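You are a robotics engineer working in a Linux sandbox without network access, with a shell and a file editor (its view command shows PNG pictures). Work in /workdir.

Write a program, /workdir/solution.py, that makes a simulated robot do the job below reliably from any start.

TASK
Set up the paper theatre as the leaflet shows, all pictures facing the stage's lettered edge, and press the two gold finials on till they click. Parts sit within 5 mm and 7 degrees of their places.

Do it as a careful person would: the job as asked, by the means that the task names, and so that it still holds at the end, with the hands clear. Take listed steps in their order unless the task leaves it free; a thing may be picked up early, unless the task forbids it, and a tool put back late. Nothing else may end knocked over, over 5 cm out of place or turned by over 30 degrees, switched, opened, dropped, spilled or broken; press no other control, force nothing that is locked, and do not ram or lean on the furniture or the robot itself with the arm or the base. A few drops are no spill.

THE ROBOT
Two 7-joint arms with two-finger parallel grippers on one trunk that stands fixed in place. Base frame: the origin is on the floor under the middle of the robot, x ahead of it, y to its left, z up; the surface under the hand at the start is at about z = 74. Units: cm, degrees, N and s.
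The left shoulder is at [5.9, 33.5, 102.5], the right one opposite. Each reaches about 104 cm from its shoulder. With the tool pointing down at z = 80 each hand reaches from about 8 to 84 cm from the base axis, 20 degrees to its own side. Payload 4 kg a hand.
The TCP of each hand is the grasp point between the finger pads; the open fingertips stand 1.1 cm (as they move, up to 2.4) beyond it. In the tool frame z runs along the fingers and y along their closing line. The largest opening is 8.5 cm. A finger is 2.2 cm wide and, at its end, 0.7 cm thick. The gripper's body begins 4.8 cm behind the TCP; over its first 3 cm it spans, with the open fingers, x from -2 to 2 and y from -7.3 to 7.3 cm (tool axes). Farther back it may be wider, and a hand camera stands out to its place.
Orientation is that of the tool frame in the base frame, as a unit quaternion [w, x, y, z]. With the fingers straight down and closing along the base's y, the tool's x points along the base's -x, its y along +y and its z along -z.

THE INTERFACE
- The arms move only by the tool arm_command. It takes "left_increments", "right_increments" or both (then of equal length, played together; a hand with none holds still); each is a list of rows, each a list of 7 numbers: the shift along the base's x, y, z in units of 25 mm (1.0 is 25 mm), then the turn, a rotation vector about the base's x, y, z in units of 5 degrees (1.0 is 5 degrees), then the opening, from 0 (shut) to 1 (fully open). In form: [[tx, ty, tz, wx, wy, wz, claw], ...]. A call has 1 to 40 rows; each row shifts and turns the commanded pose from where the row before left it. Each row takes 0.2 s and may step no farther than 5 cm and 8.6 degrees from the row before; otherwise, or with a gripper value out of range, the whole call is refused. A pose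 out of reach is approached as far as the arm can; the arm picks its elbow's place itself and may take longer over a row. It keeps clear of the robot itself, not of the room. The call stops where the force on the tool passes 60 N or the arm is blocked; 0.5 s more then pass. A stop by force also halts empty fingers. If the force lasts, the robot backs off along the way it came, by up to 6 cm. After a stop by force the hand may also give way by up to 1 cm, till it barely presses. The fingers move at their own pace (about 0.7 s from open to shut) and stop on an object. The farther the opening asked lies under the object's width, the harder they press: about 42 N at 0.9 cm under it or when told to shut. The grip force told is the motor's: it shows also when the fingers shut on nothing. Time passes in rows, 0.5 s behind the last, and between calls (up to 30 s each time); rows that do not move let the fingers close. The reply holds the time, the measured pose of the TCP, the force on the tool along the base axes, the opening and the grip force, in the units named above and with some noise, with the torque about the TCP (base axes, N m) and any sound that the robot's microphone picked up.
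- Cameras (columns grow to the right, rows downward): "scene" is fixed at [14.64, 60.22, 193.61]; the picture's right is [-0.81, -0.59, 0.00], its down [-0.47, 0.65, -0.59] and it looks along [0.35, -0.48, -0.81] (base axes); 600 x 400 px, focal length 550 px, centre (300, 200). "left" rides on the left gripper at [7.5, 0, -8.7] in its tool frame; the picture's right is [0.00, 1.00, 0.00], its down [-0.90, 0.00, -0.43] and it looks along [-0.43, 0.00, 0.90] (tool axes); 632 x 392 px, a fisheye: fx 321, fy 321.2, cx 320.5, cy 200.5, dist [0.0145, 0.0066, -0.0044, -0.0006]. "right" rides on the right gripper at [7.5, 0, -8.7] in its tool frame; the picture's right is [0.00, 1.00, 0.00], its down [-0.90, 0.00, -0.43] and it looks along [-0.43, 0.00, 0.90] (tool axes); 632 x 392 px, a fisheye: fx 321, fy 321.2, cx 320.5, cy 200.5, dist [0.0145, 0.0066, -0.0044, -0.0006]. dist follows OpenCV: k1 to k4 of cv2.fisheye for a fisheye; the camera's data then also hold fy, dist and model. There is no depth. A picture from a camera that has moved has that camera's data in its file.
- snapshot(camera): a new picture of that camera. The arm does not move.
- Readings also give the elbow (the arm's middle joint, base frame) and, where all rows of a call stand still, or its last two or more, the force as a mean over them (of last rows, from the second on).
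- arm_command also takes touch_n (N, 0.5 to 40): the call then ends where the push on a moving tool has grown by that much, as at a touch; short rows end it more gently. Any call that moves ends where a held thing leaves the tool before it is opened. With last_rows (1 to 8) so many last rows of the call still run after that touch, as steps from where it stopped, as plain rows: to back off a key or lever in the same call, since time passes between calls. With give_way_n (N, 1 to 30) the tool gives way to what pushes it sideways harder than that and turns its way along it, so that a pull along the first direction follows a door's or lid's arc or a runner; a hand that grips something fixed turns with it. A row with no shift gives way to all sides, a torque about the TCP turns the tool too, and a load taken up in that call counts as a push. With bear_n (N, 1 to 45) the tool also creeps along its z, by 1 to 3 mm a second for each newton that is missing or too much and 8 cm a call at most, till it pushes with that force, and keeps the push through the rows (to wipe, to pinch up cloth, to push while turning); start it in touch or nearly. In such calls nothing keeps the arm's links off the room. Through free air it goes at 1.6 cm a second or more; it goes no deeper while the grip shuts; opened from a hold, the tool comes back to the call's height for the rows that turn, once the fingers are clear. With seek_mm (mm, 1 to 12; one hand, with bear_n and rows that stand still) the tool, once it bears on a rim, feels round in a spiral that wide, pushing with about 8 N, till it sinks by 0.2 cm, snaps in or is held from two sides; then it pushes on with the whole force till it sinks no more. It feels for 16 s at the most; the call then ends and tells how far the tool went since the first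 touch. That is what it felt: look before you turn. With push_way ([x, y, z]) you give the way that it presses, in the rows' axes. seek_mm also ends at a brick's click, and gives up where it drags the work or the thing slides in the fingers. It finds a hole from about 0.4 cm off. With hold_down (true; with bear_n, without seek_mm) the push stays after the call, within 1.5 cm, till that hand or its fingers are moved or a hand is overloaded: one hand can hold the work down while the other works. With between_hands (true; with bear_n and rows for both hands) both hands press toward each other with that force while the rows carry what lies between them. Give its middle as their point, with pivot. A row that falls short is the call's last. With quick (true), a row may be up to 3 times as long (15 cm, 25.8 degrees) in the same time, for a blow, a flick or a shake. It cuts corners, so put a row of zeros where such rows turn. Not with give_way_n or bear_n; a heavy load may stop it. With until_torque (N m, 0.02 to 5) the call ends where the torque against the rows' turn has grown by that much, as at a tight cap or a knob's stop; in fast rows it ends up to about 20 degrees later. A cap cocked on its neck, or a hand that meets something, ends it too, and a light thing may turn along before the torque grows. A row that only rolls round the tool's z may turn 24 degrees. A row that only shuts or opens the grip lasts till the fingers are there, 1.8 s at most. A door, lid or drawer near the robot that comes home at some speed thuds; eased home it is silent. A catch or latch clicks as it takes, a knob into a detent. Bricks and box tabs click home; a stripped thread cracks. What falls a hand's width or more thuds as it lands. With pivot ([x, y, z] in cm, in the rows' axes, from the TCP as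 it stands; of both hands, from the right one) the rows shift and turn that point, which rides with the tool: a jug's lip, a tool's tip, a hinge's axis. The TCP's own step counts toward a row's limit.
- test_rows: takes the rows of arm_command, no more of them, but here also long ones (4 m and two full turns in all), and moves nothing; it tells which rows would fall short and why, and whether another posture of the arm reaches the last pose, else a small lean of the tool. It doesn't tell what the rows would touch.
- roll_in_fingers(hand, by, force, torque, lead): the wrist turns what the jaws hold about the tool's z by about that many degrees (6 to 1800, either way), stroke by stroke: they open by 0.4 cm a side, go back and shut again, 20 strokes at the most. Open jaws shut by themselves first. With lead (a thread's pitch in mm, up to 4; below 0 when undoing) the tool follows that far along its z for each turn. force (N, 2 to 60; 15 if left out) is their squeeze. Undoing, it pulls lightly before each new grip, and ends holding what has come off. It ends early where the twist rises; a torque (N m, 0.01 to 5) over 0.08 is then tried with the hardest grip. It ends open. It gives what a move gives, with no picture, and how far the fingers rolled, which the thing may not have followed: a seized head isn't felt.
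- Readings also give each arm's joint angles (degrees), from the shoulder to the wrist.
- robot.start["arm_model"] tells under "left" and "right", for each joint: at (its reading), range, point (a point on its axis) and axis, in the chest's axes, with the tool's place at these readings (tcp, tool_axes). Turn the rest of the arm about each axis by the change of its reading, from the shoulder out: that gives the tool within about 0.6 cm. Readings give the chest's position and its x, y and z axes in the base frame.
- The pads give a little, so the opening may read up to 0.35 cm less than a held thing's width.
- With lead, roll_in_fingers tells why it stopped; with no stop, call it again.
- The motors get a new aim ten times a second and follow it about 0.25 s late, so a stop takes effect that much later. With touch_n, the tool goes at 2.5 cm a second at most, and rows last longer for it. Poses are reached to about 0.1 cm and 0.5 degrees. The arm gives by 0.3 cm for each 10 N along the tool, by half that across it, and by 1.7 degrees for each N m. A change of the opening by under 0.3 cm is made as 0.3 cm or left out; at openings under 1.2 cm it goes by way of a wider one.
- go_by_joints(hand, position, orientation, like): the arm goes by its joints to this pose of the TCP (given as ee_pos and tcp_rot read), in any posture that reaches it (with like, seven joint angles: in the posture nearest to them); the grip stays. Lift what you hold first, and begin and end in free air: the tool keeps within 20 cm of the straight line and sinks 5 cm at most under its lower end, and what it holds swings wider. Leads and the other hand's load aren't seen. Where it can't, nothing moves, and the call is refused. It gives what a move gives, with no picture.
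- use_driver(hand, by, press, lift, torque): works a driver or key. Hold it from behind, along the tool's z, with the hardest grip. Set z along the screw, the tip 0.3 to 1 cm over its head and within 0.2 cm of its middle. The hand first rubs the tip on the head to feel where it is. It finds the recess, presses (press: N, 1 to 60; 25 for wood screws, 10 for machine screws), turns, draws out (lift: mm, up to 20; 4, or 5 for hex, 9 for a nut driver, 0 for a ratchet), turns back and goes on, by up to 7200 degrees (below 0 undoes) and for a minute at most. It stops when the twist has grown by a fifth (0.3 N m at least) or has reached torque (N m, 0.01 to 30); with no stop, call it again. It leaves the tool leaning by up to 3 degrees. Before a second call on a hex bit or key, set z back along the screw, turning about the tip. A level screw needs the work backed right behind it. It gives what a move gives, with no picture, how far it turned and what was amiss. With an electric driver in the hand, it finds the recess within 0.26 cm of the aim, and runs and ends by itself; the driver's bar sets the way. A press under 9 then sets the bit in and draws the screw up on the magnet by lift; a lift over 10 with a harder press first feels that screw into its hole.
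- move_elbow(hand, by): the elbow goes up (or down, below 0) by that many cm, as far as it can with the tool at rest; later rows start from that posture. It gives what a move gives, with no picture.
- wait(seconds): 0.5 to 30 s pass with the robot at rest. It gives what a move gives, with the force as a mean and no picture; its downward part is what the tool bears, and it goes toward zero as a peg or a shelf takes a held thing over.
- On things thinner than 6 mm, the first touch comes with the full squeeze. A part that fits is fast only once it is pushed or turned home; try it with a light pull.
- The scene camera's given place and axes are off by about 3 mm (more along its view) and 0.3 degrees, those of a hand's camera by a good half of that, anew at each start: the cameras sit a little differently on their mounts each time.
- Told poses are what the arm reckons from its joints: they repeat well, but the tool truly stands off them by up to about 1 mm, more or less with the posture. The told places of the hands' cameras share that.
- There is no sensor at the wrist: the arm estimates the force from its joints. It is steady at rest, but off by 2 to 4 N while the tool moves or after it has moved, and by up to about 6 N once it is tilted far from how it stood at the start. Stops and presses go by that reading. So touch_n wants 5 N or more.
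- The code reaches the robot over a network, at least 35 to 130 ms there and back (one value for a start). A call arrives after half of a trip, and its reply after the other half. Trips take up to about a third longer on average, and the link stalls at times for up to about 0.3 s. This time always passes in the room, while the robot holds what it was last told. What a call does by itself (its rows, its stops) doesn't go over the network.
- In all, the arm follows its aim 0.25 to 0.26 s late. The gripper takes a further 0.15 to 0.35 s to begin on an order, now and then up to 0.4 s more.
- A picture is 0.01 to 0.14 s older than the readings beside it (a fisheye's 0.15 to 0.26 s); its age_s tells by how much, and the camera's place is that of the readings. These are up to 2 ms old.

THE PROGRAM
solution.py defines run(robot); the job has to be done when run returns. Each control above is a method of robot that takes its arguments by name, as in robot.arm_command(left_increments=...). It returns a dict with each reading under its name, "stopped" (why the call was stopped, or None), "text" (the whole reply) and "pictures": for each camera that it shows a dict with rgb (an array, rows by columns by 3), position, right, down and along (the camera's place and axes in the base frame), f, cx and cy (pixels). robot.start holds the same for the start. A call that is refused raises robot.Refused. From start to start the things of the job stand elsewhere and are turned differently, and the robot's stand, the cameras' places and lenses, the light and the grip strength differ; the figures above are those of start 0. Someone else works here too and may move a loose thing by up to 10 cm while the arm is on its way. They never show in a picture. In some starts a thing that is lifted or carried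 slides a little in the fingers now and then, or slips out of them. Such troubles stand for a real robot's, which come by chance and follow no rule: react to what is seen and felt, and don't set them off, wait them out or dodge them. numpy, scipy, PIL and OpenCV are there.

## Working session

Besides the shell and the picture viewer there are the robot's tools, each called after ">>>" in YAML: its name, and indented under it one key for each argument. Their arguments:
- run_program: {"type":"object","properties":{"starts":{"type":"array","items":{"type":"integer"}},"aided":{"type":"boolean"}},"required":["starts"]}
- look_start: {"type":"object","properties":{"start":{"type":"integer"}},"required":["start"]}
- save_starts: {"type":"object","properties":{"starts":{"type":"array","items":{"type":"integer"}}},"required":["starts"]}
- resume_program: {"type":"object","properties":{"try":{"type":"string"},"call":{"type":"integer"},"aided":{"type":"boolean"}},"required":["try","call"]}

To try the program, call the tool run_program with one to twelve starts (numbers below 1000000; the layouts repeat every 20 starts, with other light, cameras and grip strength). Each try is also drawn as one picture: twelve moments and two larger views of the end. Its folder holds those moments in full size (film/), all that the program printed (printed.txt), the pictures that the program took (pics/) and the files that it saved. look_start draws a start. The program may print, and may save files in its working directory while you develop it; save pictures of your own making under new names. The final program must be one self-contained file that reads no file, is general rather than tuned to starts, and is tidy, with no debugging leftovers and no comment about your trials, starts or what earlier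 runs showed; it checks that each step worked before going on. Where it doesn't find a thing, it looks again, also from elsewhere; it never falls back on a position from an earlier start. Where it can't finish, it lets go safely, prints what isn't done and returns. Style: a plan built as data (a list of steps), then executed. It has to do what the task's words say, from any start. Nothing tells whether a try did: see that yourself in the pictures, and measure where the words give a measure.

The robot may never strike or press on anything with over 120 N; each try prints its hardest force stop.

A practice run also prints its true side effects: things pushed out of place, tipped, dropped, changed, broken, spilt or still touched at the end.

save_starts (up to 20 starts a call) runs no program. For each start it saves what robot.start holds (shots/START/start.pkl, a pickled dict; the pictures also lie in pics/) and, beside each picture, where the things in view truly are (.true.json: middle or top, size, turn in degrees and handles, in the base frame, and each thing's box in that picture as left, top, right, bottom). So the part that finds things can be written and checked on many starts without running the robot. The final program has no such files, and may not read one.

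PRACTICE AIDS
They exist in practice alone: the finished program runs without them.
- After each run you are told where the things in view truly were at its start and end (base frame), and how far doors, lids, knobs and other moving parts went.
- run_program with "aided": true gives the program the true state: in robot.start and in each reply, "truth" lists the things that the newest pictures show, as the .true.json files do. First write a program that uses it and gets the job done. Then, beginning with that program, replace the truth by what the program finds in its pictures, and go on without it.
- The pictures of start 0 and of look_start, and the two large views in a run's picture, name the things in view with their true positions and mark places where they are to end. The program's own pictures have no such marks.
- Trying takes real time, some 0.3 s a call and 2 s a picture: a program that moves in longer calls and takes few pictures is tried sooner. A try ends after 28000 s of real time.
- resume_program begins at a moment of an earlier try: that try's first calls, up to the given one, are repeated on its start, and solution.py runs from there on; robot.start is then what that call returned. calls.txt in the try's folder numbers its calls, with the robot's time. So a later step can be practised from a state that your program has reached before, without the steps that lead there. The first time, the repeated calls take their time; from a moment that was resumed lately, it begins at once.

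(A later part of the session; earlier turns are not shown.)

```bash
cd /workdir && sed -n 283,482p src/d_parts.py; sed -n 1,140p src/e_motion.py
```

```text
            return super().firm_points()
        return apply(self.base.pose @ PLACES[self.name] @ turn(0, -1.5), self.points)

    def _cells(self, flat):
        return np.round((np.asarray(flat) + (12, 1)) * self.scale).astype(np.int32)

    def layer_at(self, flat):
        cells = np.clip(self._cells(flat), 0, np.array(self.paint.shape[::-1]) - 1)
        return self.paint[cells[..., 1], cells[..., 0]]

    def _covered(self, grip):
        """How many square cm of the picture a pad covers."""
        x, z = np.meshgrid(np.arange(-1, 1.1, 0.2), fingertip(self.thickness) - np.arange(0.1, 3.7, 0.2))
        return 0.04 * (self.layer_at(apply(grip, np.stack([x, 0 * x, z], -1))[..., ::2]) >= 0).sum()

    def _clears(self, grip):
        gripper = Gripper.at(self.thickness)
        return min(gripper.body.distance(apply(inverse(grip), self.points)),
                   self.extras.distance(apply(grip, gripper.points))) > 0.35

    def rescues(self):
        """Grips that get it up from the table: (grip, merit, the width across its edges or 0 for one on its faces)."""
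        for z, flip, tilt in product((1.6, 3.0, HANDLES[self.name][1]), (0, 180), range(0, 360, 15)):
            grip = grip_at(0, z, 0.8, flip, tilt, self.thickness)
            if self._covered(grip) > 1.5 and self._clears(grip):
                yield grip, 2, 0
        outline = np.concatenate([np.insert(self.rim, 1, 0, 1), self.extras.outline(0.1)])
        for angle in range(-75, 91, 15):
            across, _, along = apply(turn(1, -angle), outline).T
            for middle in np.arange(along.min(), along.max(), 0.4):
                aside = np.abs(along - middle)
                ends = [np.where(aside < 1.35, side * across - 0.15 * aside, -99).argmax() for side in (-1, 1)]
                width, spot = np.ptp(across[ends]), turn(1, angle) @ shift(across[ends].mean(), 0, middle)
                merit = -aside[ends].max() - abs(angle) / 60 - norm(spot[:3, 3] - self.focus) / 8
                for side, flip, tilt in product((-90, 90), (-90, 90), (0, -14, 14)):
                    if 1 < width < 7.2 and aside[ends].max() < 0.6:
                        yield spot @ turn(0, side) @ grip_at(0, 0, -0.3, flip, tilt, width), merit - abs(tilt) / 12, width

    def _layer_edges(self, index):
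        """The edges of one coloured shape where it lies on top and stands out against what is beside it."""
        shape = self.layers[index][1]
        closed = np.concatenate([shape, shape[:1]])
        run = np.concatenate([[0], np.cumsum(norm(np.diff(closed, axis=0)))])
        spots = np.arange(0.13, run[-1], 0.6 if run[-1] > 20 else 0.28)
        flat = np.stack([np.interp(spots, run, closed[:, i]) for i in (0, 1)], 1)
        along = unit(np.diff(closed, axis=0))[np.searchsorted(run, spots) - 1]
        outward = along[:, ::-1] * (1, -1)
        colours = tones([colour for colour, _ in self.layers] + [CREAM])
        step = colours[self.layer_at(flat + 0.1 * outward)] - colours[index]
        keep = (self.layer_at(flat - 0.06 * outward) == index) & (norm(step) > 0.35)
        return Edges.of(np.insert(flat, 1, -0.15, 1), np.insert(along, 1, 0, 1), np.insert(outward, 1, 0, 1),
                        step, 0.8).only(keep)

    def edges(self, eye):
        """The picture's edges, if the eye is far enough in front of it."""
        return self.face.only(unit(eye - self.face.points)[:, 1] < -0.22)

    def all_edges(self, eye):
        """Those, and the outline of its plain back."""
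        along = unit(np.insert(np.roll(self.rim, -1, 0) - np.roll(self.rim, 1, 0), 1, 0, 1))[::3]
        back = Edges.of(np.insert(self.rim[::3], 1, 0.15, 1), along, np.cross(along, (0, 1, 0)))
        return Edges.joined([self.edges(eye), back.only(unit(eye - back.points)[:, 1] > 0.22)])


class Backdrop(CutOut):
    """Its tab is so long that it goes halfway in, askew, when one corner catches on the end of the slot."""

    slack, pecks = 0.4, ((0, 0.16), (0, 0.08), (0, 0.28))


class Arch(CutOut):
    """A bar with two holes under a flat crest; its frame lies in the middle of the bar's underside."""

    depth, leeway, pecks = POST_HEIGHT - POST_SHOULDER, (0.6, 0.6, 0.03, 1.0, 0.1, 2.0), ()

    def __init__(self):
        x, y, z = BAR
        super().__init__("arch", Boxes.spanning((-x, x, -y, y, 0, z)))
        self.focus, self.variants = np.array([0, 0, z]), [(np.eye(4), 0)]

    def edges(self, eye):
        """The crest's picture, the holes and the bar's outline."""
        x, y, z = BAR
        sets = [super().edges(eye)]
        if unit(eye)[2] > 0.3:
            sets += [Edges.ring((s * POST_X, 0, z), 0.46, (1, 0.3, 0), count=12) for s in (-1, 1)]
        for outward in np.array([(1, 0, 0), (0, 1, 0), (-1, 0, 0), (0, -1, 0)], float):
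            middle, along = outward * BAR, np.cross(UP, outward) * BAR
            near = (eye - middle) @ outward > 0
            level = 0 if near == (eye[2] > z / 2) else z
            side = Edges.line(middle - along + level * UP, middle + along + level * UP, outward + (2 * level - z) * UP,
                              FROM_RED, 0.4, 0.6 if outward[1] else 0.25)
            behind_crest = outward[1] and level and not near
            sets.append(side.only(np.abs(side.points[:, 0]) > (11 if behind_crest else -1)))
        return Edges.joined(sets)


class Post(Part):
    """A red rod with a thin peg on top; its frame lies in the middle of its foot."""

    thickness, depth, leeway, slack = 2 * POST_RADIUS, POST_DEPTH, (0.1, 0.1, 0.03, 2.0, 2.0, 0), 1.2
    variants = [(turn(2, spin), 0) for spin in range(0, 360, 20)]
    falls = [(tip, 0) for tip in (90, 82, 98, 70, 110, 55, 38, 20, 0)]

    def __init__(self, name):
        rings = [Edges.ring(z * UP, POST_RADIUS if z < POST_SHOULDER else PEG_RADIUS, BRIGHTER, count=6).points
                 for z in np.linspace(0, POST_HEIGHT, 22)]
        super().__init__(name, Boxes.spanning((-0.7, 0.7, -0.7, 0.7, 0, POST_SHOULDER),
                                              (-0.4, 0.4, -0.4, 0.4, POST_SHOULDER, POST_HEIGHT)), np.concatenate(rings))
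        self.focus = np.array([0, 0, 12.0])
        self.grips = [(grip_at(0, POST_SHOULDER - 1.9, 1.8, 0, tilt, self.thickness), 3 - abs(tilt) / 25)
                      for tilt in (0, -15, 15, 30)]

    def rescues(self):
        """Grips across it that leave its top free: (grip, merit, width)."""
        for z, spin, tilt in product((4, 7, 10), range(0, 360, 15), (-110, -90, -70, -50, 50, 70, 90, 110)):
            yield turn(2, spin) @ grip_at(0, z, 0.2, 0, tilt, self.thickness), -abs(z - 8) / 4, self.thickness

    @staticmethod
    def band(eye):
        return Edges.joined([arc_edges(z, POST_RADIUS, eye, s * UP, TO_RED, 0.5) for z, s in zip(BAND, (-1, 1))])

    def edges(self, eye):
        return Edges.joined([cylinder_edges(POST_RADIUS, 0.3, BAND[0] - 0.2, eye, FROM_RED, 0.5, 0.4), self.band(eye)])

    def all_edges(self, eye):
        """Those, and its two ends."""
        return Edges.joined([self.edges(eye), arc_edges(0, POST_RADIUS, eye, -UP, FROM_RED, 0.5),
                             arc_edges(POST_SHOULDER, POST_RADIUS, eye, UP, FROM_RED, 0.5),
                             cylinder_edges(PEG_RADIUS, POST_SHOULDER + 0.4, POST_HEIGHT - CHAMFER, eye, (0, 0, 0))])

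    def in_fingers(self, view, pose):
        slides = [pose @ shift(z=z) for z in np.arange(-3, 2, 0.04)]
        scores = match_poses(self.band, slides, [view])
        return slides[scores.argmax()] if scores.max() > 0.5 else pose


class Finial(Part):
    """A gold ball on a collar; its frame lies in the ball's middle, with the socket toward -z."""

    thickness, depth, slack, focus = 2 * BALL_RADIUS, POST_HEIGHT - POST_SHOULDER - BAR[2], 0.65, np.zeros(3)
    leeway, pecks = (0.4, 0.4, 0.03, 0, 0, 0), ((0.28, 0), (0, 0.25), (0.55, 0), (0.2, 0.2), (0.2, -0.2))
    variants = [(turn(2, spin), 0) for spin in range(0, 360, 15)]
    clicks_before = 0               # how many clicks had been heard when it was brought to its peg

    def __init__(self, name):
        self.grips = [(grip_at(0, 0, 0.75, 0, tilt, self.thickness), 3 - abs(tilt + 20) / 20) for tilt in range(-40, 1, 10)]
        rings = [Edges.ring(z * UP, np.sqrt(BALL_RADIUS ** 2 - z ** 2), BRIGHTER, count=10).points
                 for z in (-0.55, 0, 0.55, 0.9, 1.09)]
        rings.append(Edges.ring(-BALL_HEIGHT * UP, COLLAR_RADIUS, BRIGHTER, count=10).points)
        super().__init__(name, Boxes.spanning((-0.8, 0.8, -0.8, 0.8, -BALL_HEIGHT, 0.8)), np.concatenate(rings))

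    def waiting(self, put):
        """So far behind the peg that the ball doesn't hide it."""
        ahead = put[:3, :3] @ (0.81, 0, 0.59)
        return shift(*-(2.6 + 3.1 * ahead[2]) / max(norm(ahead[:2]) ** 2, 0.25) * ahead[:2]) @ super().waiting(put)

    def in_fingers(self, view, pose):
        """The ball is seen to slide across the line of sight only."""
        x, y, z = apply(inverse(pose), view.eye)
        sight = turn(2, np.degrees(np.arctan2(y, x))) @ turn(1, np.degrees(np.arctan2(np.hypot(x, y), z)))
        fit = fit_pose(self.ball, pose @ sight, [view], self.leeway)
        return fit.pose @ inverse(sight) if fit.share > 0.4 else pose

    def peg(self, eye):
        """The outline of its peg against the arch's bar, as seen from above."""
        tip = self.depth - BALL_HEIGHT
        steep = eye[2] - tip > norm(eye[:2]) * CHAMFER / (PEG_RADIUS - TIP_RADIUS)
        near = Edges.ring(-BALL_HEIGHT * UP, PEG_RADIUS, TO_RED, 0.2, 24)
        far = Edges.ring((tip - CHAMFER * steep) * UP, PEG_RADIUS if steep else TIP_RADIUS, TO_RED, 0.2, 24)
        edges = Edges.joined([near.only(near.outward @ eye > 0), far.only(far.outward @ eye <= 0),
                              cylinder_edges(PEG_RADIUS, -BALL_HEIGHT, tip - CHAMFER, eye, TO_RED, 0.2, 0.15)])
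        rays = edges.points - eye
        behind = eye + rays * (-BALL_HEIGHT - eye[2]) / rays[:, 2:]
        return edges._replace(step=edges.step * (np.abs(behind[:, :2]) < (1.2, 0.9)).all(1, keepdims=True))

    @staticmethod
    def ball(eye):
        return ball_edges(np.zeros(3), BALL_RADIUS, eye, FROM_GOLD, 0.0)

    @staticmethod
    def _behind_collar(eye, points):
        rays = unit(points - eye)
        rise = np.where(np.abs(rays[:, 2:]) < 1e-6, 1e-6, rays[:, 2:])
        levels = np.linspace(-BALL_HEIGHT - 0.03, COLLAR_HEIGHT - BALL_HEIGHT, 8)
        return np.any([norm((eye + rays * (z - eye[2]) / rise)[:, :2]) < COLLAR_RADIUS for z in levels], 0)

    def edges(self, eye):
        """The outline of ball and collar against what lies behind them, and the socket's mouth."""
        ball = self.ball(eye)
        ball = ball.only(~self._behind_collar(eye, ball.points) & (ball.points[:, 2] > -0.7))
        mouth = -BALL_HEIGHT * UP
        rim = Edges.ring(mouth, COLLAR_RADIUS, FROM_GOLD, 0.0, 28)
        rim = rim.only((((eye - rim.points) * rim.outward).sum(1) > 0) != (eye[2] < mouth[2]))
        collar = Edges.joined([rim._replace(outward=rim.outward - UP),
                               cylinder_edges(COLLAR_RADIUS, mouth[2], mouth[2] + COLLAR_HEIGHT, eye, FROM_GOLD, 0.0, 0.12,
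                                              COLLAR_RADIUS - NECK_RADIUS)])
        collar = collar.only(norm(np.cross(unit(collar.points - eye), eye)) > BALL_RADIUS + 0.06)
        socket = Edges.ring(mouth + 0.06 * UP, SOCKET_RADIUS, BRIGHTER, count=12)
        return Edges.joined([ball, collar, socket.only(np.full(12, unit(eye - mouth)[2] < -0.5))])


# ---------------------------------------------------------------- the scene

TABLE_AND_MAST = Boxes.spanning((-20, 130, -100, 150, TABLE_Z - 10, TABLE_Z), (-15, 6, -5, 5, 0, 250))
SHOULDERS = Boxes.spanning((-5, 17, -50, 50, TABLE_Z, 115))

# The room that the hands leave to the right wall, the leaflet and the kit till they have been seen.
UNSEEN_WALL = -56.0
UNSEEN_LEAFLET = Boxes.spanning((-34, 34, 0, 20, 0, 31)).moved(placed(80, 0, TABLE_Z, -90) @ turn(0, -32))
UNSEEN_KIT = Boxes.spanning((38, 110, -60, 60, TABLE_Z, TABLE_Z + 21))


def bulk_of(things):
    return sum((thing.boxes.moved(thing.pose) for thing in things), Boxes())


class Scene:
    """The room and the kit, as last seen."""

    def __init__(self):
        self.wall, self.leaflet = UNSEEN_WALL, Leaflet()
        self.stage = Slab("stage", STAGE_SIZE, WOOD_TO_TABLE, STAGE_HOLLOWS)
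        self.boards = [Slab(name, BOARD_SIZE, GREY_TO_TABLE, extras=RAILS if "arch" in BOARDS[name] else Boxes())
                       for name in BOARDS]
        self.slabs = [self.stage, *self.boards]
        cut_outs = [(Backdrop if name == "backdrop" else CutOut)(name) for name in SLOTS]
        self.parts = {part.name: part for part in [*cut_outs, *map(Post, POSTS), Arch(), *map(Finial, FINIALS)]}
        for part in self.parts.values():
            part.base, part.local = self.home_of(part)

    def home_of(self, part):
        """The board that carries a part as the kit comes, and its pose on that."""
        for board in self.boards:
            if part.name in BOARDS[board.name]:
                return board, placed(*BOARDS[board.name][part.name])
        return None, None

    def standing(self, *but):
        """The parts whose places are known."""
        return [part for part in self.parts.values() if part.pose is not None and part not in but]

    def riders(self, slab):
        return [part for part in self.parts.values() if part.base is slab]

    def place_of(self, part):
        """Where a part belongs: in the stage, on the pegs as they were seen to lean, or on the arch as it was seen."""
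        place, arch, posts = self.stage.pose @ PLACES[part.name], self.parts["arch"], [self.parts[post] for post in POSTS]
        if part.name in FINIALS and arch.base is self.stage:
            place[:2, 3] = (arch.pose @ inverse(PLACES["arch"]) @ PLACES[part.name])[:2, 3]
        if part is arch and all(post.base is self.stage for post in posts):
            pegs = apply(inverse(place), [apply(post.pose, POST_HEIGHT * UP) for post in posts])
            place = place @ placed(*pegs.mean(0)[:2], 0, np.degrees((pegs[0, 1] - pegs[1, 1]) / (2 * POST_X)))
        return place

    def ground(self, spots):
        """The height of the table or slab under each of these points."""
        heights = np.full(len(spots), TABLE_Z)
        for slab in self.slabs:
            local = apply(inverse(slab.pose), np.insert(spots[:, :2], 2, slab.top, 1))
            heights[(np.abs(local) < slab.size / 2).all(1)] = slab.top
        return heights

    def furniture(self):
        room = TABLE_AND_MAST + Boxes.spanning((-50, 130, self.wall - 30, self.wall, 0, 250))
        room += UNSEEN_LEAFLET if self.leaflet.pose is None else bulk_of([self.leaflet])
        return room + (UNSEEN_KIT if any(slab.pose is None for slab in self.slabs) else bulk_of(self.slabs))

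    def screens(self, *but):
        """What may hide a thing from a camera."""
        slabs = [slab for slab in self.slabs if slab.pose is not None and slab not in but]
        return bulk_of(self.standing(*but)) + bulk_of(slabs).moved(shift(z=-0.2))


# ---------------------------------------------------------------- planning moves

STRIDE, SWING = 1.5, 2.7        # spacing of the poses that are checked along a way
TIGHT, ROOMY = 0.2, 1.5         # clearance wanted next to the work and on the way
LEAST_SPARE = 0.5               # how much the arm stays short of its full stretch
WRIST_PACE = 10                 # degrees a row for a wrist joint; beyond that the elbow's way can't be foreseen
TWISTS = (0, -15, 15, -30, 30, -45, 45)
HALTS = ((8, 0, 92, 0, 80), (2, 0, 80, 0, 98))      # the second to sixth joint with the hand high above the table
SWAY = 25.0                     # how far a load may tip, in a leap, off the straight way between its two attitudes
LINK_RADIUS = 7.5
KIT_TOP = 98.0

# A move by the joints, to a tool pose in a given posture.
Leap = namedtuple("Leap", "pose joints")


class Arm:
    """One arm: its last readings, the pose it was sent to, its camera, and its load (at 'carried' in the tool's frame)."""

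    def __init__(self, hand, start):
        self.hand, self.side, self.lens = hand, 1 if hand == "left" else -1, start["pictures"][hand]
        self.chain = Chain(start["arm_model"][hand], pose_from_axes(start["chest position"], start["chest axes"]))
        self.read(start)
        self.camera, self.mount = inverse(self.tool) @ told_pose(self.lens), np.zeros(6)
        self.sent, self.asked, self.load, self.carried = self.tool, min(self.opening, 8.5), None, None

    def read(self, reply):
        self.tool = pose_of(reply[f"{self.hand}_ee_pos"], reply[f"{self.hand}_tcp_rot"])
        self.joints = np.radians(reply[f"{self.hand}_joint angles"])
        self.opening, self.force = reply[f"{self.hand}_opening"], np.array(reply[f"{self.hand}_wrist_force"])

    def outboard(self):
        """How far the hand is to its own side of the robot's middle."""
        return self.side * self.tool[1, 3]

    def bulk(self, but=None):
        boxes = Gripper.at(self.opening).boxes
        if self.load not in (None, but) and self.load.pose is None:
            boxes += self.load.boxes.moved(self.carried)
        return boxes.moved(self.tool)

    def load_points(self):
        return None if self.load is None else apply(self.carried, self.load.points)


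class Obstacles:
    """What one arm, its hand and its load must keep clear of."""

    def __init__(self, scene, other, but=()):
        parts = scene.standing(*but)
        slabs = [slab for slab in scene.slabs if slab.pose is not None]
        self.points = np.concatenate([apply(other.tool, Gripper.at(other.opening).points)]
                                     + [thing.firm_points() for thing in parts + slabs])
        solids = scene.furniture() + other.bulk()
        self.solids, self.all = solids + SHOULDERS, solids + bulk_of(parts)
        self.links = along_links(other.chain.forward(other.joints)[1])

    def clearance(self, tool, opening, load=None):
        gripper = Gripper.at(opening)
        near = apply(inverse(tool), self.points)
        near = near[(np.abs(near - (3, 0, -15)) < (10.5, 9.5, 21)).all(1)]
        least = min(2.0, gripper.boxes.distance(near), self.solids.distance(apply(tool, gripper.points)))
        return least if load is None else min(least, self.all.distance(apply(tool, load)))

    def link_room(self, places):
        links = along_links(places)
```

```bash
cd /workdir && sed -n 1,330p src/g_skills.py
```

```text
# ---------------------------------------------------------------- taking and setting parts

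PLAY = 1.2                      # how much wider than a part the fingers stand around it
ARMS_DISAGREE = 0.35            # by how much one hand's camera may misplace the other hand
LIFT = 2.0                      # how far a part is drawn straight up out of its board

# A way to take a part: the tool's pose in the base frame and in the part's, and the poses that lead there.
# A pinch is the width of a part that lies so flat that the fingertips have to feel for the table beside it.
Hold = namedtuple("Hold", "merit take grip opening pinch way", defaults=[0, None])


def rated_poses(arm, obstacles, part, pose, grip, rise, most_cost, margin=0.25):
    """The tool poses for one grip on the variants of a part's pose: (merit, tool pose), the best first."""
    found, planner = [], Planner(arm, obstacles, part.thickness + PLAY)
    for variant, cost in part.variants:
        tool = pose @ variant @ grip
        spare = arm.chain.spare(raised(tool, rise))
        if cost > most_cost or spare < LEAST_SPARE + margin or cost and any(merit > 4 - cost for merit, _ in found):
            continue
        room = planner.clearance(tool)
        joints = planner.posture(tool, 8 + 8 * margin) if room > margin else None
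        if joints is not None:
            ease, swing = min(arm.chain.room(joints) / 30, 1), np.abs(joints - arm.joints).max() / 6
            found.append((1.5 * min(room, 1.2) + 0.3 * min(spare, 4) + ease - swing - cost, tool))
    return sorted(found, key=lambda entry: -entry[0])


def holds_on(rig, arm, part):
    """The ways to take a part that stands upright."""
    obstacles = rig.obstacles(arm, part)
    return [Hold(merit + rating, take, grip, part.thickness + PLAY + 0.4 * abs(aim_of(inverse(part.pose) @ take)[5]))
            for grip, merit in part.grips
            for rating, take in rated_poses(arm, obstacles, part, part.pose, grip, LIFT, 7)[:3]]


def choose_hold(rig, arm, part, holds):
    """The best of these holds by which the part can also be set in its place, or None."""
    around, others = rig.obstacles(arm), rig.obstacles(arm, part)
    options = [(hold.merit + rating, index, put) for index, hold in enumerate(holds)
               for rating, put in rated_poses(arm, others, part, rig.scene.place_of(part), hold.grip, part.depth + 1, 2)[:4]]
    options.sort(key=lambda option: -option[0])
    way_to = cache(lambda index: Planner(arm, around, holds[index].opening).route(arm.tool, arm.joints, holds[index].take))
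    for _, index, put in options[:40]:
        hold, there = holds[index], way_to(index)
        laden = Planner(arm, others, part.thickness, apply(inverse(hold.grip), part.points))
        if there and laden.route(raised(hold.take, LIFT), there[1], part.waiting(put), 10):
            return hold._replace(way=there[0])
    return None


def first_reachable(rig, arm, holds, run_up=0.0):
    """The first of these holds to which there is a way; it may end in a straight run along the fingers."""
    obstacles = rig.obstacles(arm)
    for hold in holds:
        route = Planner(arm, obstacles, hold.opening).route(arm.tool, arm.joints, hold.take @ shift(z=-run_up))
        if route:
            return hold._replace(way=route[0] + [hold.take @ shift(z=1 - back) for back in np.arange(run_up, 0, -1)])
    return None


def seize(rig, arm, part, hold):
    """Brings the fingers around a part, shuts them and notes how it sits in them."""
    rig.set_opening(arm, hold.opening)
    split = max((index + 1 for index, step in enumerate(hold.way)
                 if isinstance(step, Leap) or gap(step, hold.take)[0] > 3.5), default=0)
    rig.follow(arm, hold.way[:split])
    check_unmoved(rig, part, rig.snapshot(arm))
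    rig.follow(arm, hold.way[split:], touch_n=12)
    if hold.pinch and rig.slide(arm, 1.3 * arm.tool[:3, 2], 0.15, touch_n=6)["stopped"]:
        rig.slide(arm, (fingertip(arm.opening) - fingertip(hold.pinch)) * arm.tool[:3, 2])
    off = inverse(arm.tool) @ hold.take
    rig.set_opening(arm, max(hold.pinch - 0.6, 0.0))
    if not arm.asked + 0.15 < arm.opening < hold.opening - PLAY + 0.3:
        rig.set_opening(arm, hold.opening)
        raise Trouble(f"the fingers missed the {part.name}")
    arm.load, arm.carried = part, nudge((off[0, 3], 0, off[2, 3], 0, rotvec(off)[1], 0)) @ inverse(hold.grip)
    part.put(None)


def pick_up(rig, arm, part, hold):
    seize(rig, arm, part, hold)
    rig.slide(arm, LIFT * UP, 0.7)


def take(rig, arm, part):
    """Looks at a part on its board, grips it and draws it out."""
    def best_hold():
        hold = choose_hold(rig, arm, part, holds_on(rig, arm, part))
        if hold is None:
            raise Trouble(f"the {arm.hand} hand finds no grip for the {part.name}")
        return hold

    board = part.base
    rig.set_opening(arm, part.thickness + PLAY)
    near = best_hold().take
    beside = front_of(part.pose) if isinstance(part, CutOut) else aim_of(near)[3] + 90
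    view = look_at(rig, arm, part, Sight(beside, 52, 19), near)
    track(rig, board, view)
    pose = measure(rig, part, [view], part.pose, part.leeway)
    if pose is None:
        part.lose(part.pose)
        raise Trouble(f"the {part.name} isn't to be seen on its board")
    part.put(pose, board)
    pick_up(rig, arm, part, best_hold())


def puts_for(rig, arm):
    """The tool's poses with its load in its place, the best first."""
    part = arm.load
    rated = rated_poses(arm, rig.obstacles(arm), part, rig.scene.place_of(part), inverse(arm.carried), part.depth + 1, 2, 0)
    return [put for _, put in rated[:10]]


def suits_place(rig, arm):
    """Whether the hand, as it holds its load, can get it to its place."""
    return not arm.asked and any(rig.route(arm, arm.load.waiting(put)) for put in puts_for(rig, arm))


def bring_over(rig, arm):
    """Carries the load to just over its place and looks at both there; gives the tool's pose at the place."""
    scene, part, puts = rig.scene, arm.load, puts_for(rig, arm)
    variant = inverse(scene.place_of(part)) @ puts[rig.go(arm, *map(part.waiting, puts))] @ arm.carried
    view = rig.snapshot(arm)
    held = part.in_fingers(view, arm.tool @ arm.carried)
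    arm.carried = inverse(arm.tool) @ held
    if isinstance(part, Finial):
        return measure_peg(part, view, scene.place_of(part)) @ variant @ inverse(arm.carried)
    track(rig, scene.stage, view, part.boxes.moved(held))
    return scene.place_of(part) @ variant @ inverse(arm.carried)


def line_up(rig, arm, put):
    """Brings the load's foot exactly over where it is at this tool pose, just clear of the place's rim."""
    part, foot = arm.load, arm.carried[:3, 3]
    over = raised(put, max(arm.tool[2, 3] - put[2, 3], part.depth + 0.8))
    rig.drive(arm, [between(arm.sent, over, 0.5), over, raised(put, part.depth + 0.4)], still=1)
    offset = (apply(put, foot) - apply(arm.tool, foot)) * (1, 1, 0)
    if norm(offset) > 0.07:
        rig.slide(arm, offset)


def lower_straight(rig, arm, put):
    """Lowers the load gently, then more firmly; tells how far short of the bottom it stays."""
    line_up(rig, arm, put)
    rig.slide(arm, -(arm.load.depth + 0.48) * UP, 0.25, touch_n=8)
    if 0.25 < arm.tool[2, 3] - put[2, 3] < arm.load.depth + 0.25:
        rig.press(arm, 12)
    return arm.tool[2, 3] - put[2, 3]


def lower_corner_first(rig, arm, put):
    """A long tab jams when set in level, so one corner goes in and along to the slot's end before the other comes down."""
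    def tipped(side, angle, inward, height):
        corner = arm.carried @ shift(side * tab_half(arm.load.name))
        return put @ corner @ shift(-side * inward, 0, height) @ turn(1, side * angle) @ inverse(corner)

    stations = np.array([(3.5, 0.9, 0.45), (3.5, -0.55, 0.45), (0, -0.55, 0.45), (0, 0, -0.08)])
    side = max((1, -1), key=lambda side: arm.chain.spare(tipped(side, *stations[0])))
    entry = tipped(side, *stations[0, :2], 0)
    line_up(rig, arm, entry)
    if rig.slide(arm, (stations[0, 2] - TAB - 0.4) * UP, 0.2, touch_n=6)["stopped"]:
        return arm.tool[2, 3] - entry[2, 3]
    way = [tipped(side, *station) for start, end in pairwise(stations) for station in np.linspace(start, end, 6)[1:]]
    rig.drive(arm, way, touch_n=12)
    return arm.tool[2, 3] - put[2, 3]


def inspect_load(rig, arm):
    """Shows the load to the other hand's camera, to learn how it sits in the fingers now."""
    part, other, side = arm.load, rig.other(arm), arm.side
    grip = shift(*inverse(arm.carried)[:3, 3])
    rig.go(arm, *(placed(x, side * y, z, yaw) @ inverse(grip) @ inverse(arm.carried)
                  for z, (x, y), yaw in product((101, 108), ((36, 10), (42, 16)), 90 - side * np.array((90, 60, 115)))))
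    rig.set_opening(other, 8.5)
    held, flat = arm.tool @ arm.carried, isinstance(part, CutOut)
    view = look_at(rig, other, part, Sight(front_of(held), 25, 23), pose=held)
    slides = [held @ grip @ nudge((x, 0, z, 0, angle, 0)) @ inverse(grip) for angle, x, z
              in product(range(-30, 31, 2), np.arange(-1.5, 1.6, 0.3), np.arange(-2.7, 1.6, 0.3) if flat else (0,))]
    guess = slides[match_poses(part.edges, slides, [view], 0.2).argmax()]
    pose = measure(rig, part, [view], guess, (1, 0.05, flat, 0, 5, 0))
    rig.rest(other)
    if pose is None:
        raise Trouble(f"the {part.name} isn't to be seen in the fingers")
    slide = inverse(held @ grip) @ pose @ grip
    sideways = slide[0, 3] if abs(slide[0, 3]) > ARMS_DISAGREE else 0
    arm.carried = arm.carried @ grip @ nudge((sideways, 0, slide[2, 3], 0, rotvec(slide)[1], 0)) @ inverse(grip)


def let_go(rig, arm, base=None):
    """Leaves the load lying loose, or in its place in the stage."""
    part, pose, arm.load = arm.load, arm.tool @ arm.carried, None
    part.put(pose if base is None else raised(pose, rig.scene.place_of(part)[2, 3] - pose[2, 3]), base)
    rig.set_opening(arm, arm.opening + (0.7 if isinstance(part, Finial) else PLAY))


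def insert(rig, arm):
    """Brings the load into its place; where it doesn't go in, tries a little to each side, then looks at it again."""
    part = arm.load
    pecks = cycle(way * np.array(peck) for peck in part.pecks for way in (1, -1))
    lower = lower_corner_first if isinstance(part, Backdrop) else lower_straight
    for _ in range(3):
        put = bring_over(rig, arm)
        across = unit(put[:3, 1] * (1, 1, 0))
        for x, y in ((0, 0), *islice(pecks, 4)):
            short = lower(rig, arm, shift(*x * np.cross(UP, across) + y * across) @ put)
            if short < part.slack:
                return
            rig.slide(arm, (max(part.depth - short, 0) + 1.2) * UP)
            if short > part.depth + 0.4:
                break
        if not isinstance(part, Finial):
            inspect_load(rig, arm)
        if isinstance(part, Arch):
            sight_posts(rig, OTHER[arm.hand])
            rig.rest(rig.other(arm))
    raise Trouble(f"the {part.name} won't go into its place")


def in_place(scene, part, pose):
    """Whether a pose is the part's place; a round part may be turned any way about its axis."""
    if pose is None:
        return False
    off = inverse(scene.stage.pose @ PLACES[part.name]) @ pose
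    distance, angle = gap(off, np.eye(4) if isinstance(part, CutOut) else turn(2, yaw_of(off)))
    return distance < 0.5 and angle < 6


def seen_in_place(rig, part, view):
    """Whether this view shows the part in its place; notes how it stands there."""
    stage = rig.scene.stage
    for guess in (stage.pose @ PLACES[part.name], part.pose):
        pose = measure(rig, part, [view], guess, np.maximum(part.leeway, (0.3, 0.1, 0.3, 2.5, 3, 0)))
        if in_place(rig.scene, part, pose):
            part.put(pose, stage, settled=True)
            return True
    return False


def views_in_stage(rig, arm, part, distance):
    """Up to three views of a part that stands in the stage, from different sides."""
    stage, view = rig.scene.stage, None
    ahead = front_of(stage.pose) - toward_arm(arm, part.pose) if isinstance(part, CutOut) else 0
    for view in islice(views_of(rig, arm, part, np.add(ahead, (0, 35, -35, 70, -70)), 52, distance), 3):
        track(rig, stage, view)
        yield view
    if view is None:
        raise Unseen(f"the {arm.hand} hand can't get a view of the {part.name}")


def confirm(rig, arm, part):
    if not any(seen_in_place(rig, part, view) for view in views_in_stage(rig, arm, part, 20)):
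        part.lose(part.pose)
        raise Trouble(f"the {part.name} isn't seen in its place")


def holds_on_fallen(rig, arm, part):
    """The ways to take a part however it lies: best so that it can go to its place, else so that it can be handed over."""
    obstacles, place, holds = rig.obstacles(arm, part), rig.scene.place_of(part), []
    direct = [(variant @ grip, 4 + merit, 0) for variant, cost in part.variants if not cost for grip, merit in part.grips]
    others = [apply(grip, Gripper.at(part.thickness + PLAY).points) for grip, _, _ in direct[::3]]
    for index, (grip, merit, pinch) in enumerate([*direct, *part.rescues()]):
        take, width = part.pose @ grip, pinch or part.thickness
        if take[2, 2] > 0.1 or arm.chain.spare(raised(take, 5)) < LEAST_SPARE or arm.chain.ease(take) < 6:
            continue
        room = min(obstacles.clearance(take @ shift(z=-back), width + play) for back, play in ((0, 0), (0, PLAY), (2, PLAY)))
        if room < TIGHT:
            continue
        if index < len(direct):
            freedom = 2.0 * bool(rated_poses(arm, obstacles, part, place, grip, part.depth + 1, 2))
        else:
            freedom = min(np.median([Gripper.at(width).boxes.moved(grip).distance(points) for points in others]), 2.0)
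        if freedom > 0.4:
            holds.append(Hold(merit + min(room, 1) + freedom - 2 * take[2, 2], take, grip, width + PLAY, pinch))
    return sorted(holds, key=lambda hold: -hold.merit)


def gather(rig, part):
    """Picks a fallen part up with the nearer hand, or else the other one; gives that arm."""
    for arm in sorted(rig.arms.values(), key=lambda arm: norm(arm.chain.shoulder - part.pose[:3, 3])):
        rig.rest(rig.other(arm))
        hold = first_reachable(rig, arm, holds_on_fallen(rig, arm, part)[:40], 4.0)
        if hold is not None:
            pick_up(rig, arm, part, hold)
            return arm
    raise Trouble(f"no hand finds a grip on the fallen {part.name}")


def offers(arm):
    """Tool poses at which the hand holds its load about upright in front of the robot, the easiest first."""
    side, rated = arm.side, []
    for (x, y, z), yaw, slant in product(((40, 0, 97), (42, -6, 100), (46, 0, 105)), range(0, 360, 15), range(-45, 46, 15)):
        tool = turn(2, yaw) @ turn(1, slant) @ inverse(arm.carried)
        tool[:3, 3] = x, side * y, z
        (tilt, lean), ease = np.abs(aim_of(tool)[4:]), arm.chain.ease(tool)
        if tilt < 100 and lean < 50 and side * tool[1, 2] < 0 and ease > 12:
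            rated.append((abs(slant) / 15 + lean / 30 + x / 8 + side * tool[1, 2] - min(ease, 30) / 15, tool))
    return [tool for _, tool in sorted(rated, key=lambda entry: entry[0])]


def hand_over(rig, giver):
    """The other hand takes the load by a grip that suits its place, else so that it can hand it back; gives that arm."""
    part, taker, tools = giver.load, rig.other(giver), offers(giver)
    rig.set_opening(taker, part.thickness + PLAY)
    for attempt in range(4):
        rig.go(giver, *tools[:30])
        fit = fit_pose(part.all_edges, giver.tool @ giver.carried, [rig.snapshot(giver)], (0.2, 0.1, 0.2, 3, 4, 1))
        if fit.share > 0.5:
            giver.carried = inverse(giver.tool) @ fit.pose
        part.put(giver.tool @ giver.carried)
        try:
            hold = choose_hold(rig, taker, part, holds_on(rig, taker, part))
            if hold is None and attempt > 1:
                hold = first_reachable(rig, taker, holds_on_fallen(rig, taker, part)[:40], 4.0)
            if hold is not None:
                seize(rig, taker, part, hold)
                giver.load = None
                rig.set_opening(giver, min(giver.opening + PLAY, 8.5))
                rig.slide(giver, -7 * giver.tool[:3, 2])
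                rig.rest(giver)
                return taker
        finally:
            part.put(None)
        tools = [tool for tool in tools if gap(tool, giver.tool)[1] > 25]
    raise Trouble(f"the {part.name} can't be handed over")


def set_part(rig, hand, name):
    scene, part = rig.scene, rig.scene.parts[name]
```

```bash
cd /workdir && sed -n 330,510p src/g_skills.py; cat src/h_plan.py
```

```text
    scene, part = rig.scene, rig.scene.parts[name]
    arm = next((arm for arm in rig.arms.values() if arm.load is part), rig.arms[hand])
    if part.base is None and arm.load is None:
        find_fallen(rig, part)
        part.lost_at = apply(part.pose, part.focus)[:2]
        if in_place(scene, part, part.pose):
            return part.put(part.pose, scene.stage, settled=True)
        arm = gather(rig, part)
    rig.rest(rig.other(arm))
    if part.base in scene.boards:
        take(rig, arm, part)
    if arm.load is part:
        for _ in range(2):
            if suits_place(rig, arm):
                break
            arm = hand_over(rig, arm)
        if part.lost_at is not None:
            inspect_load(rig, arm)
        insert(rig, arm)
        let_go(rig, arm, scene.stage)
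    confirm(rig, arm, part)


def sight_posts(rig, hand):
    """The posts have play in their holes: sees from two sides how each of them leans."""
    arm, stage = rig.arms[hand], rig.scene.stage
    rig.rest(rig.other(arm))
    for post in map(rig.scene.parts.get, POSTS):
        views = list(islice(views_of(rig, arm, post, (-45, 45, -110, 110), 48, 20), 2))
        for view in views[-1:]:
            track(rig, stage, view)
        pose = measure(rig, post, views, rig.scene.place_of(post), post.leeway)
        if pose is None:
            raise Trouble(f"the {post.name} doesn't stand in its place")
        post.put(pose, stage)


# ---------------------------------------------------------------- the finials

STANDING_TILT = 72              # how far the tool may tilt to stand a finial up on the table
MOST_ASKEW = 21                 # how far off plumb a finial may be let go and still right itself

# Spots in front of the robot that are tried for setting a thing down, and aims from which the table is searched.
FREE_SPOTS = [(x, y, TABLE_Z) for x, y in product((36, 32, 40), (-28, -22, -34, -40))]
FINIAL_SEARCH = [(x, y, 100, yaw, tilt, 0) for x, y, yaw, tilt in
                 ((58, -32, 0, 0), (72, -36, 0, 15), (58, -42, 60, 0), (66, -18, -60, 0),
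                  (42, -28, 0, 0), (44, 0, 0, 0), (66, 10, 0, 10))]


def find_finial(rig, arm, part):
    """Finds a loose finial, and sees from close by how it lies."""
    searches = iter(FINIAL_SEARCH)
    while part.pose is None:
        aim = next(searches, None)
        if aim is None:
            raise Trouble(f"the {part.name} is nowhere to be seen")
        hover(rig, arm, aim)
        spot_finials(rig, [rig.snapshot(arm)])
    sides = views_of(rig, arm, part, (-50, 40, 130, -140, -95, 85) if part.pose[0, 3] > 45 else (-110, 150, 70, -60), 58, 17)
    views = list(islice(sides, 1))
    known = part.pose
    spot_finials(rig, views)
    part.put(known if part.pose is None else part.pose)
    views += islice(sides, 1)
    part.put(measure_finial(rig, part, views, part.pose[:3, 3]) if views else None)
    if part.pose is None:
        raise Trouble(f"the {part.name} isn't where it was seen")


def askew(grip, most_tilt):
    """How far from plumb a finial held so stays, with the tool tilted by up to so much and its camera on top."""
    x, y, z = -grip[2, :3]
    slant = np.degrees(np.arctan2(x, z))
    return np.hypot(wrap(slant - np.clip(slant, -most_tilt, 10)), np.degrees(np.arcsin(y)))


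def holds_on_ball(rig, arm, part):
    """The ways to take a finial however it lies; first those by which it can be stood up."""
    obstacles, socket, holds = rig.obstacles(arm, part), -part.pose[:3, 2], []
    bearing = np.degrees(np.arctan2(socket[1], socket[0]))
    for swerve, tilt in product(range(0, 360, 10), (-30, -15, 0, 8, 16, 24, 32)):
        at_ball = tool_pose((*part.pose[:3, 3], bearing + swerve, tilt, 0))
        ease = arm.chain.ease(at_ball)
        if arm.chain.spare(raised(at_ball, LIFT + 2)) < LEAST_SPARE + 0.1 or ease < 6:
            continue
        x, y, z = socket @ at_ball[:3, :3]
        opening = 2 * max(BALL_RADIUS, BALL_HEIGHT * abs(y) + COLLAR_RADIUS * np.hypot(x, z)) + PLAY
        for beyond, aside in ((0.7, 0), (0.5, 0), (0.35, 0), (0.5, 0.55), (0.5, -0.55), (0.2, 0), (0.5, 0.8), (0.5, -0.8)):
            take = at_ball @ shift(aside, 0, beyond - fingertip(part.thickness))
            if obstacles.clearance(take, opening) > TIGHT + 0.03:
                grip = inverse(part.pose) @ take
                merit = 4 * min(beyond, 0.6) - 2 * abs(aside) - 3 * abs(y) + min(ease / 30, 1) - abs(tilt) / 60
                stands = askew(grip, STANDING_TILT) < MOST_ASKEW - 1
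                holds.append(Hold(merit + stands * (4 - askew(grip, STANDING_TILT - 10) / 15), take, grip, opening))
                break
    return sorted(holds, key=lambda hold: -hold.merit)


def take_finial(rig, arm, part):
    """Picks a finial up; if it stands upright, so that it can go on to its peg."""
    rig.set_opening(arm, 8.5)
    find_finial(rig, arm, part)
    hold = choose_hold(rig, arm, part, holds_on(rig, arm, part)) if part.pose[2, 2] > 0.99 else None
    hold = hold or first_reachable(rig, arm, holds_on_ball(rig, arm, part))
    if hold is None:
        raise Trouble(f"the {arm.hand} hand finds no grip for the {part.name}")
    pick_up(rig, arm, part, hold)


def set_down(rig, arm):
    """Stands the load on free table, or else lays it there pointing the way that the next grip on a finial needs."""
    part, chain, obstacles, options = arm.load, arm.chain, rig.obstacles(arm), []
    fingers, others = Gripper.at(part.thickness).points, bulk_of(rig.scene.standing() + rig.scene.slabs)
    spots = [spot for spot in np.array(FREE_SPOTS) if others.distance(spot[None] + UP) > 4.5]
    for yaw, tilt in product(range(0, 360, 12), range(-STANDING_TILT, 31, 6)):
        tool = tool_pose((0, 0, 0, yaw, tilt, 0))
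        pose = tool @ arm.carried
        lean, bearing = np.degrees([np.arccos(np.clip(pose[2, 2], -1, 1)), np.arctan2(pose[1, 2], pose[0, 2])])
        rests = 9 - lean / 6 if lean < MOST_ASKEW else -abs(lean - 92) / 10 - abs(bearing) / 40
        rests -= max(-tilt - 30, 0) * max(abs(wrap(yaw)) - 25, 0) / 500
        resting = apply(pose, part.points)[:, 2].min()
        lowest = min(resting, apply(tool, fingers)[:, 2].min() - 0.12)
        for spot in spots if resting - lowest < 0.35 else ():
            put = shift(*spot - (*pose[:2, 3], lowest)) @ tool
            if chain.ease(put) > 10:
                options.append((rests + min(chain.ease(put) / 15, 1.5) - abs(tilt) / 100, put))
    puts = (put for _, put in sorted(options, key=lambda option: -option[0])
            if obstacles.clearance(put, part.thickness + PLAY) > 0.1)
    rig.go(arm, *(raised(put, LIFT) for put in islice(puts, 150)))
    rig.slide(arm, (0.03 - LIFT) * UP, 0.4, touch_n=8)
    let_go(rig, arm)
    rig.slide(arm, LIFT * UP)


def grip_for_peg(rig, arm, part):
    """Takes a finial, and sets it down and takes it anew till the grip suits its peg."""
    for _ in range(5):
        if arm.load is None:
            take_finial(rig, arm, part)
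        if askew(inverse(arm.carried), 45) < 3 and suits_place(rig, arm):
            return
        set_down(rig, arm)
    raise Trouble(f"no grip on the {part.name} suits its peg")


def press_on_top(rig, arm, part):
    """Pushes a finial that sits on its peg down with the shut fingertips."""
    rig.back_off(arm)
    rig.set_opening(arm, 0.0)
    yaw, obstacles = aim_of(arm.tool)[3], rig.obstacles(arm)
    tools = (tool_pose((*part.pose[:3, 3] + 0.8 * UP, yaw + swerve, tilt, 0)) @ shift(z=-BALL_RADIUS - fingertip(0))
             for tilt, swerve in product((0, -10, -20, -30), (0, -40, 40, -80, 80, -130, 130, 180)))
    rig.go(arm, *(tool for tool in tools if arm.chain.spare(tool) > 2 and obstacles.clearance(tool, 0) > TIGHT))
    rig.press(arm, 36)
    rig.slide(arm, 2 * UP)


def press_finial(rig, hand, name):
    arm, part = rig.arms[hand], rig.scene.parts[name]
    rig.rest(rig.other(arm))
    if part.base is not rig.scene.stage:
        grip_for_peg(rig, arm, part)
        part.clicks_before = rig.clicks
        insert(rig, arm)
        for force in (19, 26):
            if rig.clicks == part.clicks_before:
                rig.press(arm, force)
        let_go(rig, arm, rig.scene.stage)
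    if rig.clicks == part.clicks_before:
        confirm(rig, arm, part)
        press_on_top(rig, arm, part)
    if rig.clicks == part.clicks_before:
        raise Trouble(f"the {name} hasn't clicked")


# ---------------------------------------------------------------- the job

def check_theatre(rig):
    """Looks at each part once more; one view shows several. The posts stand if the arch is in its place."""
    unsure = [part for part in rig.scene.parts.values() if part.name not in POSTS]
    while unsure:
        part = unsure[0]
        arm = rig.arms["left" if part.pose[1, 3] > 0 else "right"]
        rig.rest(rig.other(arm))
        for view in views_in_stage(rig, arm, part, 26):
            unsure = [other for other in unsure if not seen_in_place(rig, other, view)]
            if part not in unsure:
                break
        else:
            raise Trouble(f"the {part.name} isn't seen in its place")


def clear_hands(rig):
    """Sets down what a hand may still hold, and draws both hands back."""
    for arm in rig.arms.values():
        if arm.load is not None:
            with suppress(Trouble):
                set_down(rig, arm)
        if arm.load is not None:
            rig.slide(arm, (TABLE_Z - arm.tool[2, 3]) * UP, 0.5, touch_n=6)
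            let_go(rig, arm)
        rig.back_off(arm)
    for arm in rig.arms.values():
        rig.rest(arm)


PLAN = [
    ("look the table over", survey),
    ("calibrate the right camera", calibrate, "right"),
    ("calibrate the left camera", calibrate, "left"),
    ("set the cottage", set_part, "left", "cottage"),
    ("set the fir tree", set_part, "left", "fir tree"),
    ("set the apple tree", set_part, "right", "apple tree"),
    ("set the backdrop", set_part, "left", "backdrop"),
    ("set the tulip", set_part, "left", "tulip"),
    ("set the sunflower", set_part, "left", "sunflower"),
    ("set the pink flower", set_part, "right", "pink flower"),
    ("set the toadstool", set_part, "left", "toadstool"),
    ("set the snail", set_part, "right", "snail"),
    ("set the first post", set_part, "right", "first post"),
    ("set the second post", set_part, "right", "second post"),
    ("see how the posts lean", sight_posts, "right"),
    ("set the arch", set_part, "right", "arch"),
    ("press the first finial on", press_finial, "right", "first finial"),
    ("press the second finial on", press_finial, "right", "second finial"),
    ("check the theatre", check_theatre),
    ("clear the hands", clear_hands),
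]
ATTEMPTS = 6


def recover(rig):
    for arm in rig.arms.values():
        rig.back_off(arm)
    survey(rig)


def succeeds(rig, action, *arguments):
    try:
        action(rig, *arguments)
    except Trouble as trouble:
        print(f"Trouble: {trouble}.")
        return False
    return True


def carry_out(rig, step):
    """Does one step; after trouble it backs off, looks the table over and takes the step up again."""
    for _ in range(ATTEMPTS):
        if succeeds(rig, *step):
            return True
        succeeds(rig, recover)
    return False


def run(robot):
    rig = Rig(robot)
    for index, (_, *step) in enumerate(PLAN):
        if not carry_out(rig, step):
            succeeds(rig, clear_hands)
            print(f"Not done: {'; '.join(words for words, *_ in PLAN[index:-1])}.")
            return
    print("The theatre is set up.")
```

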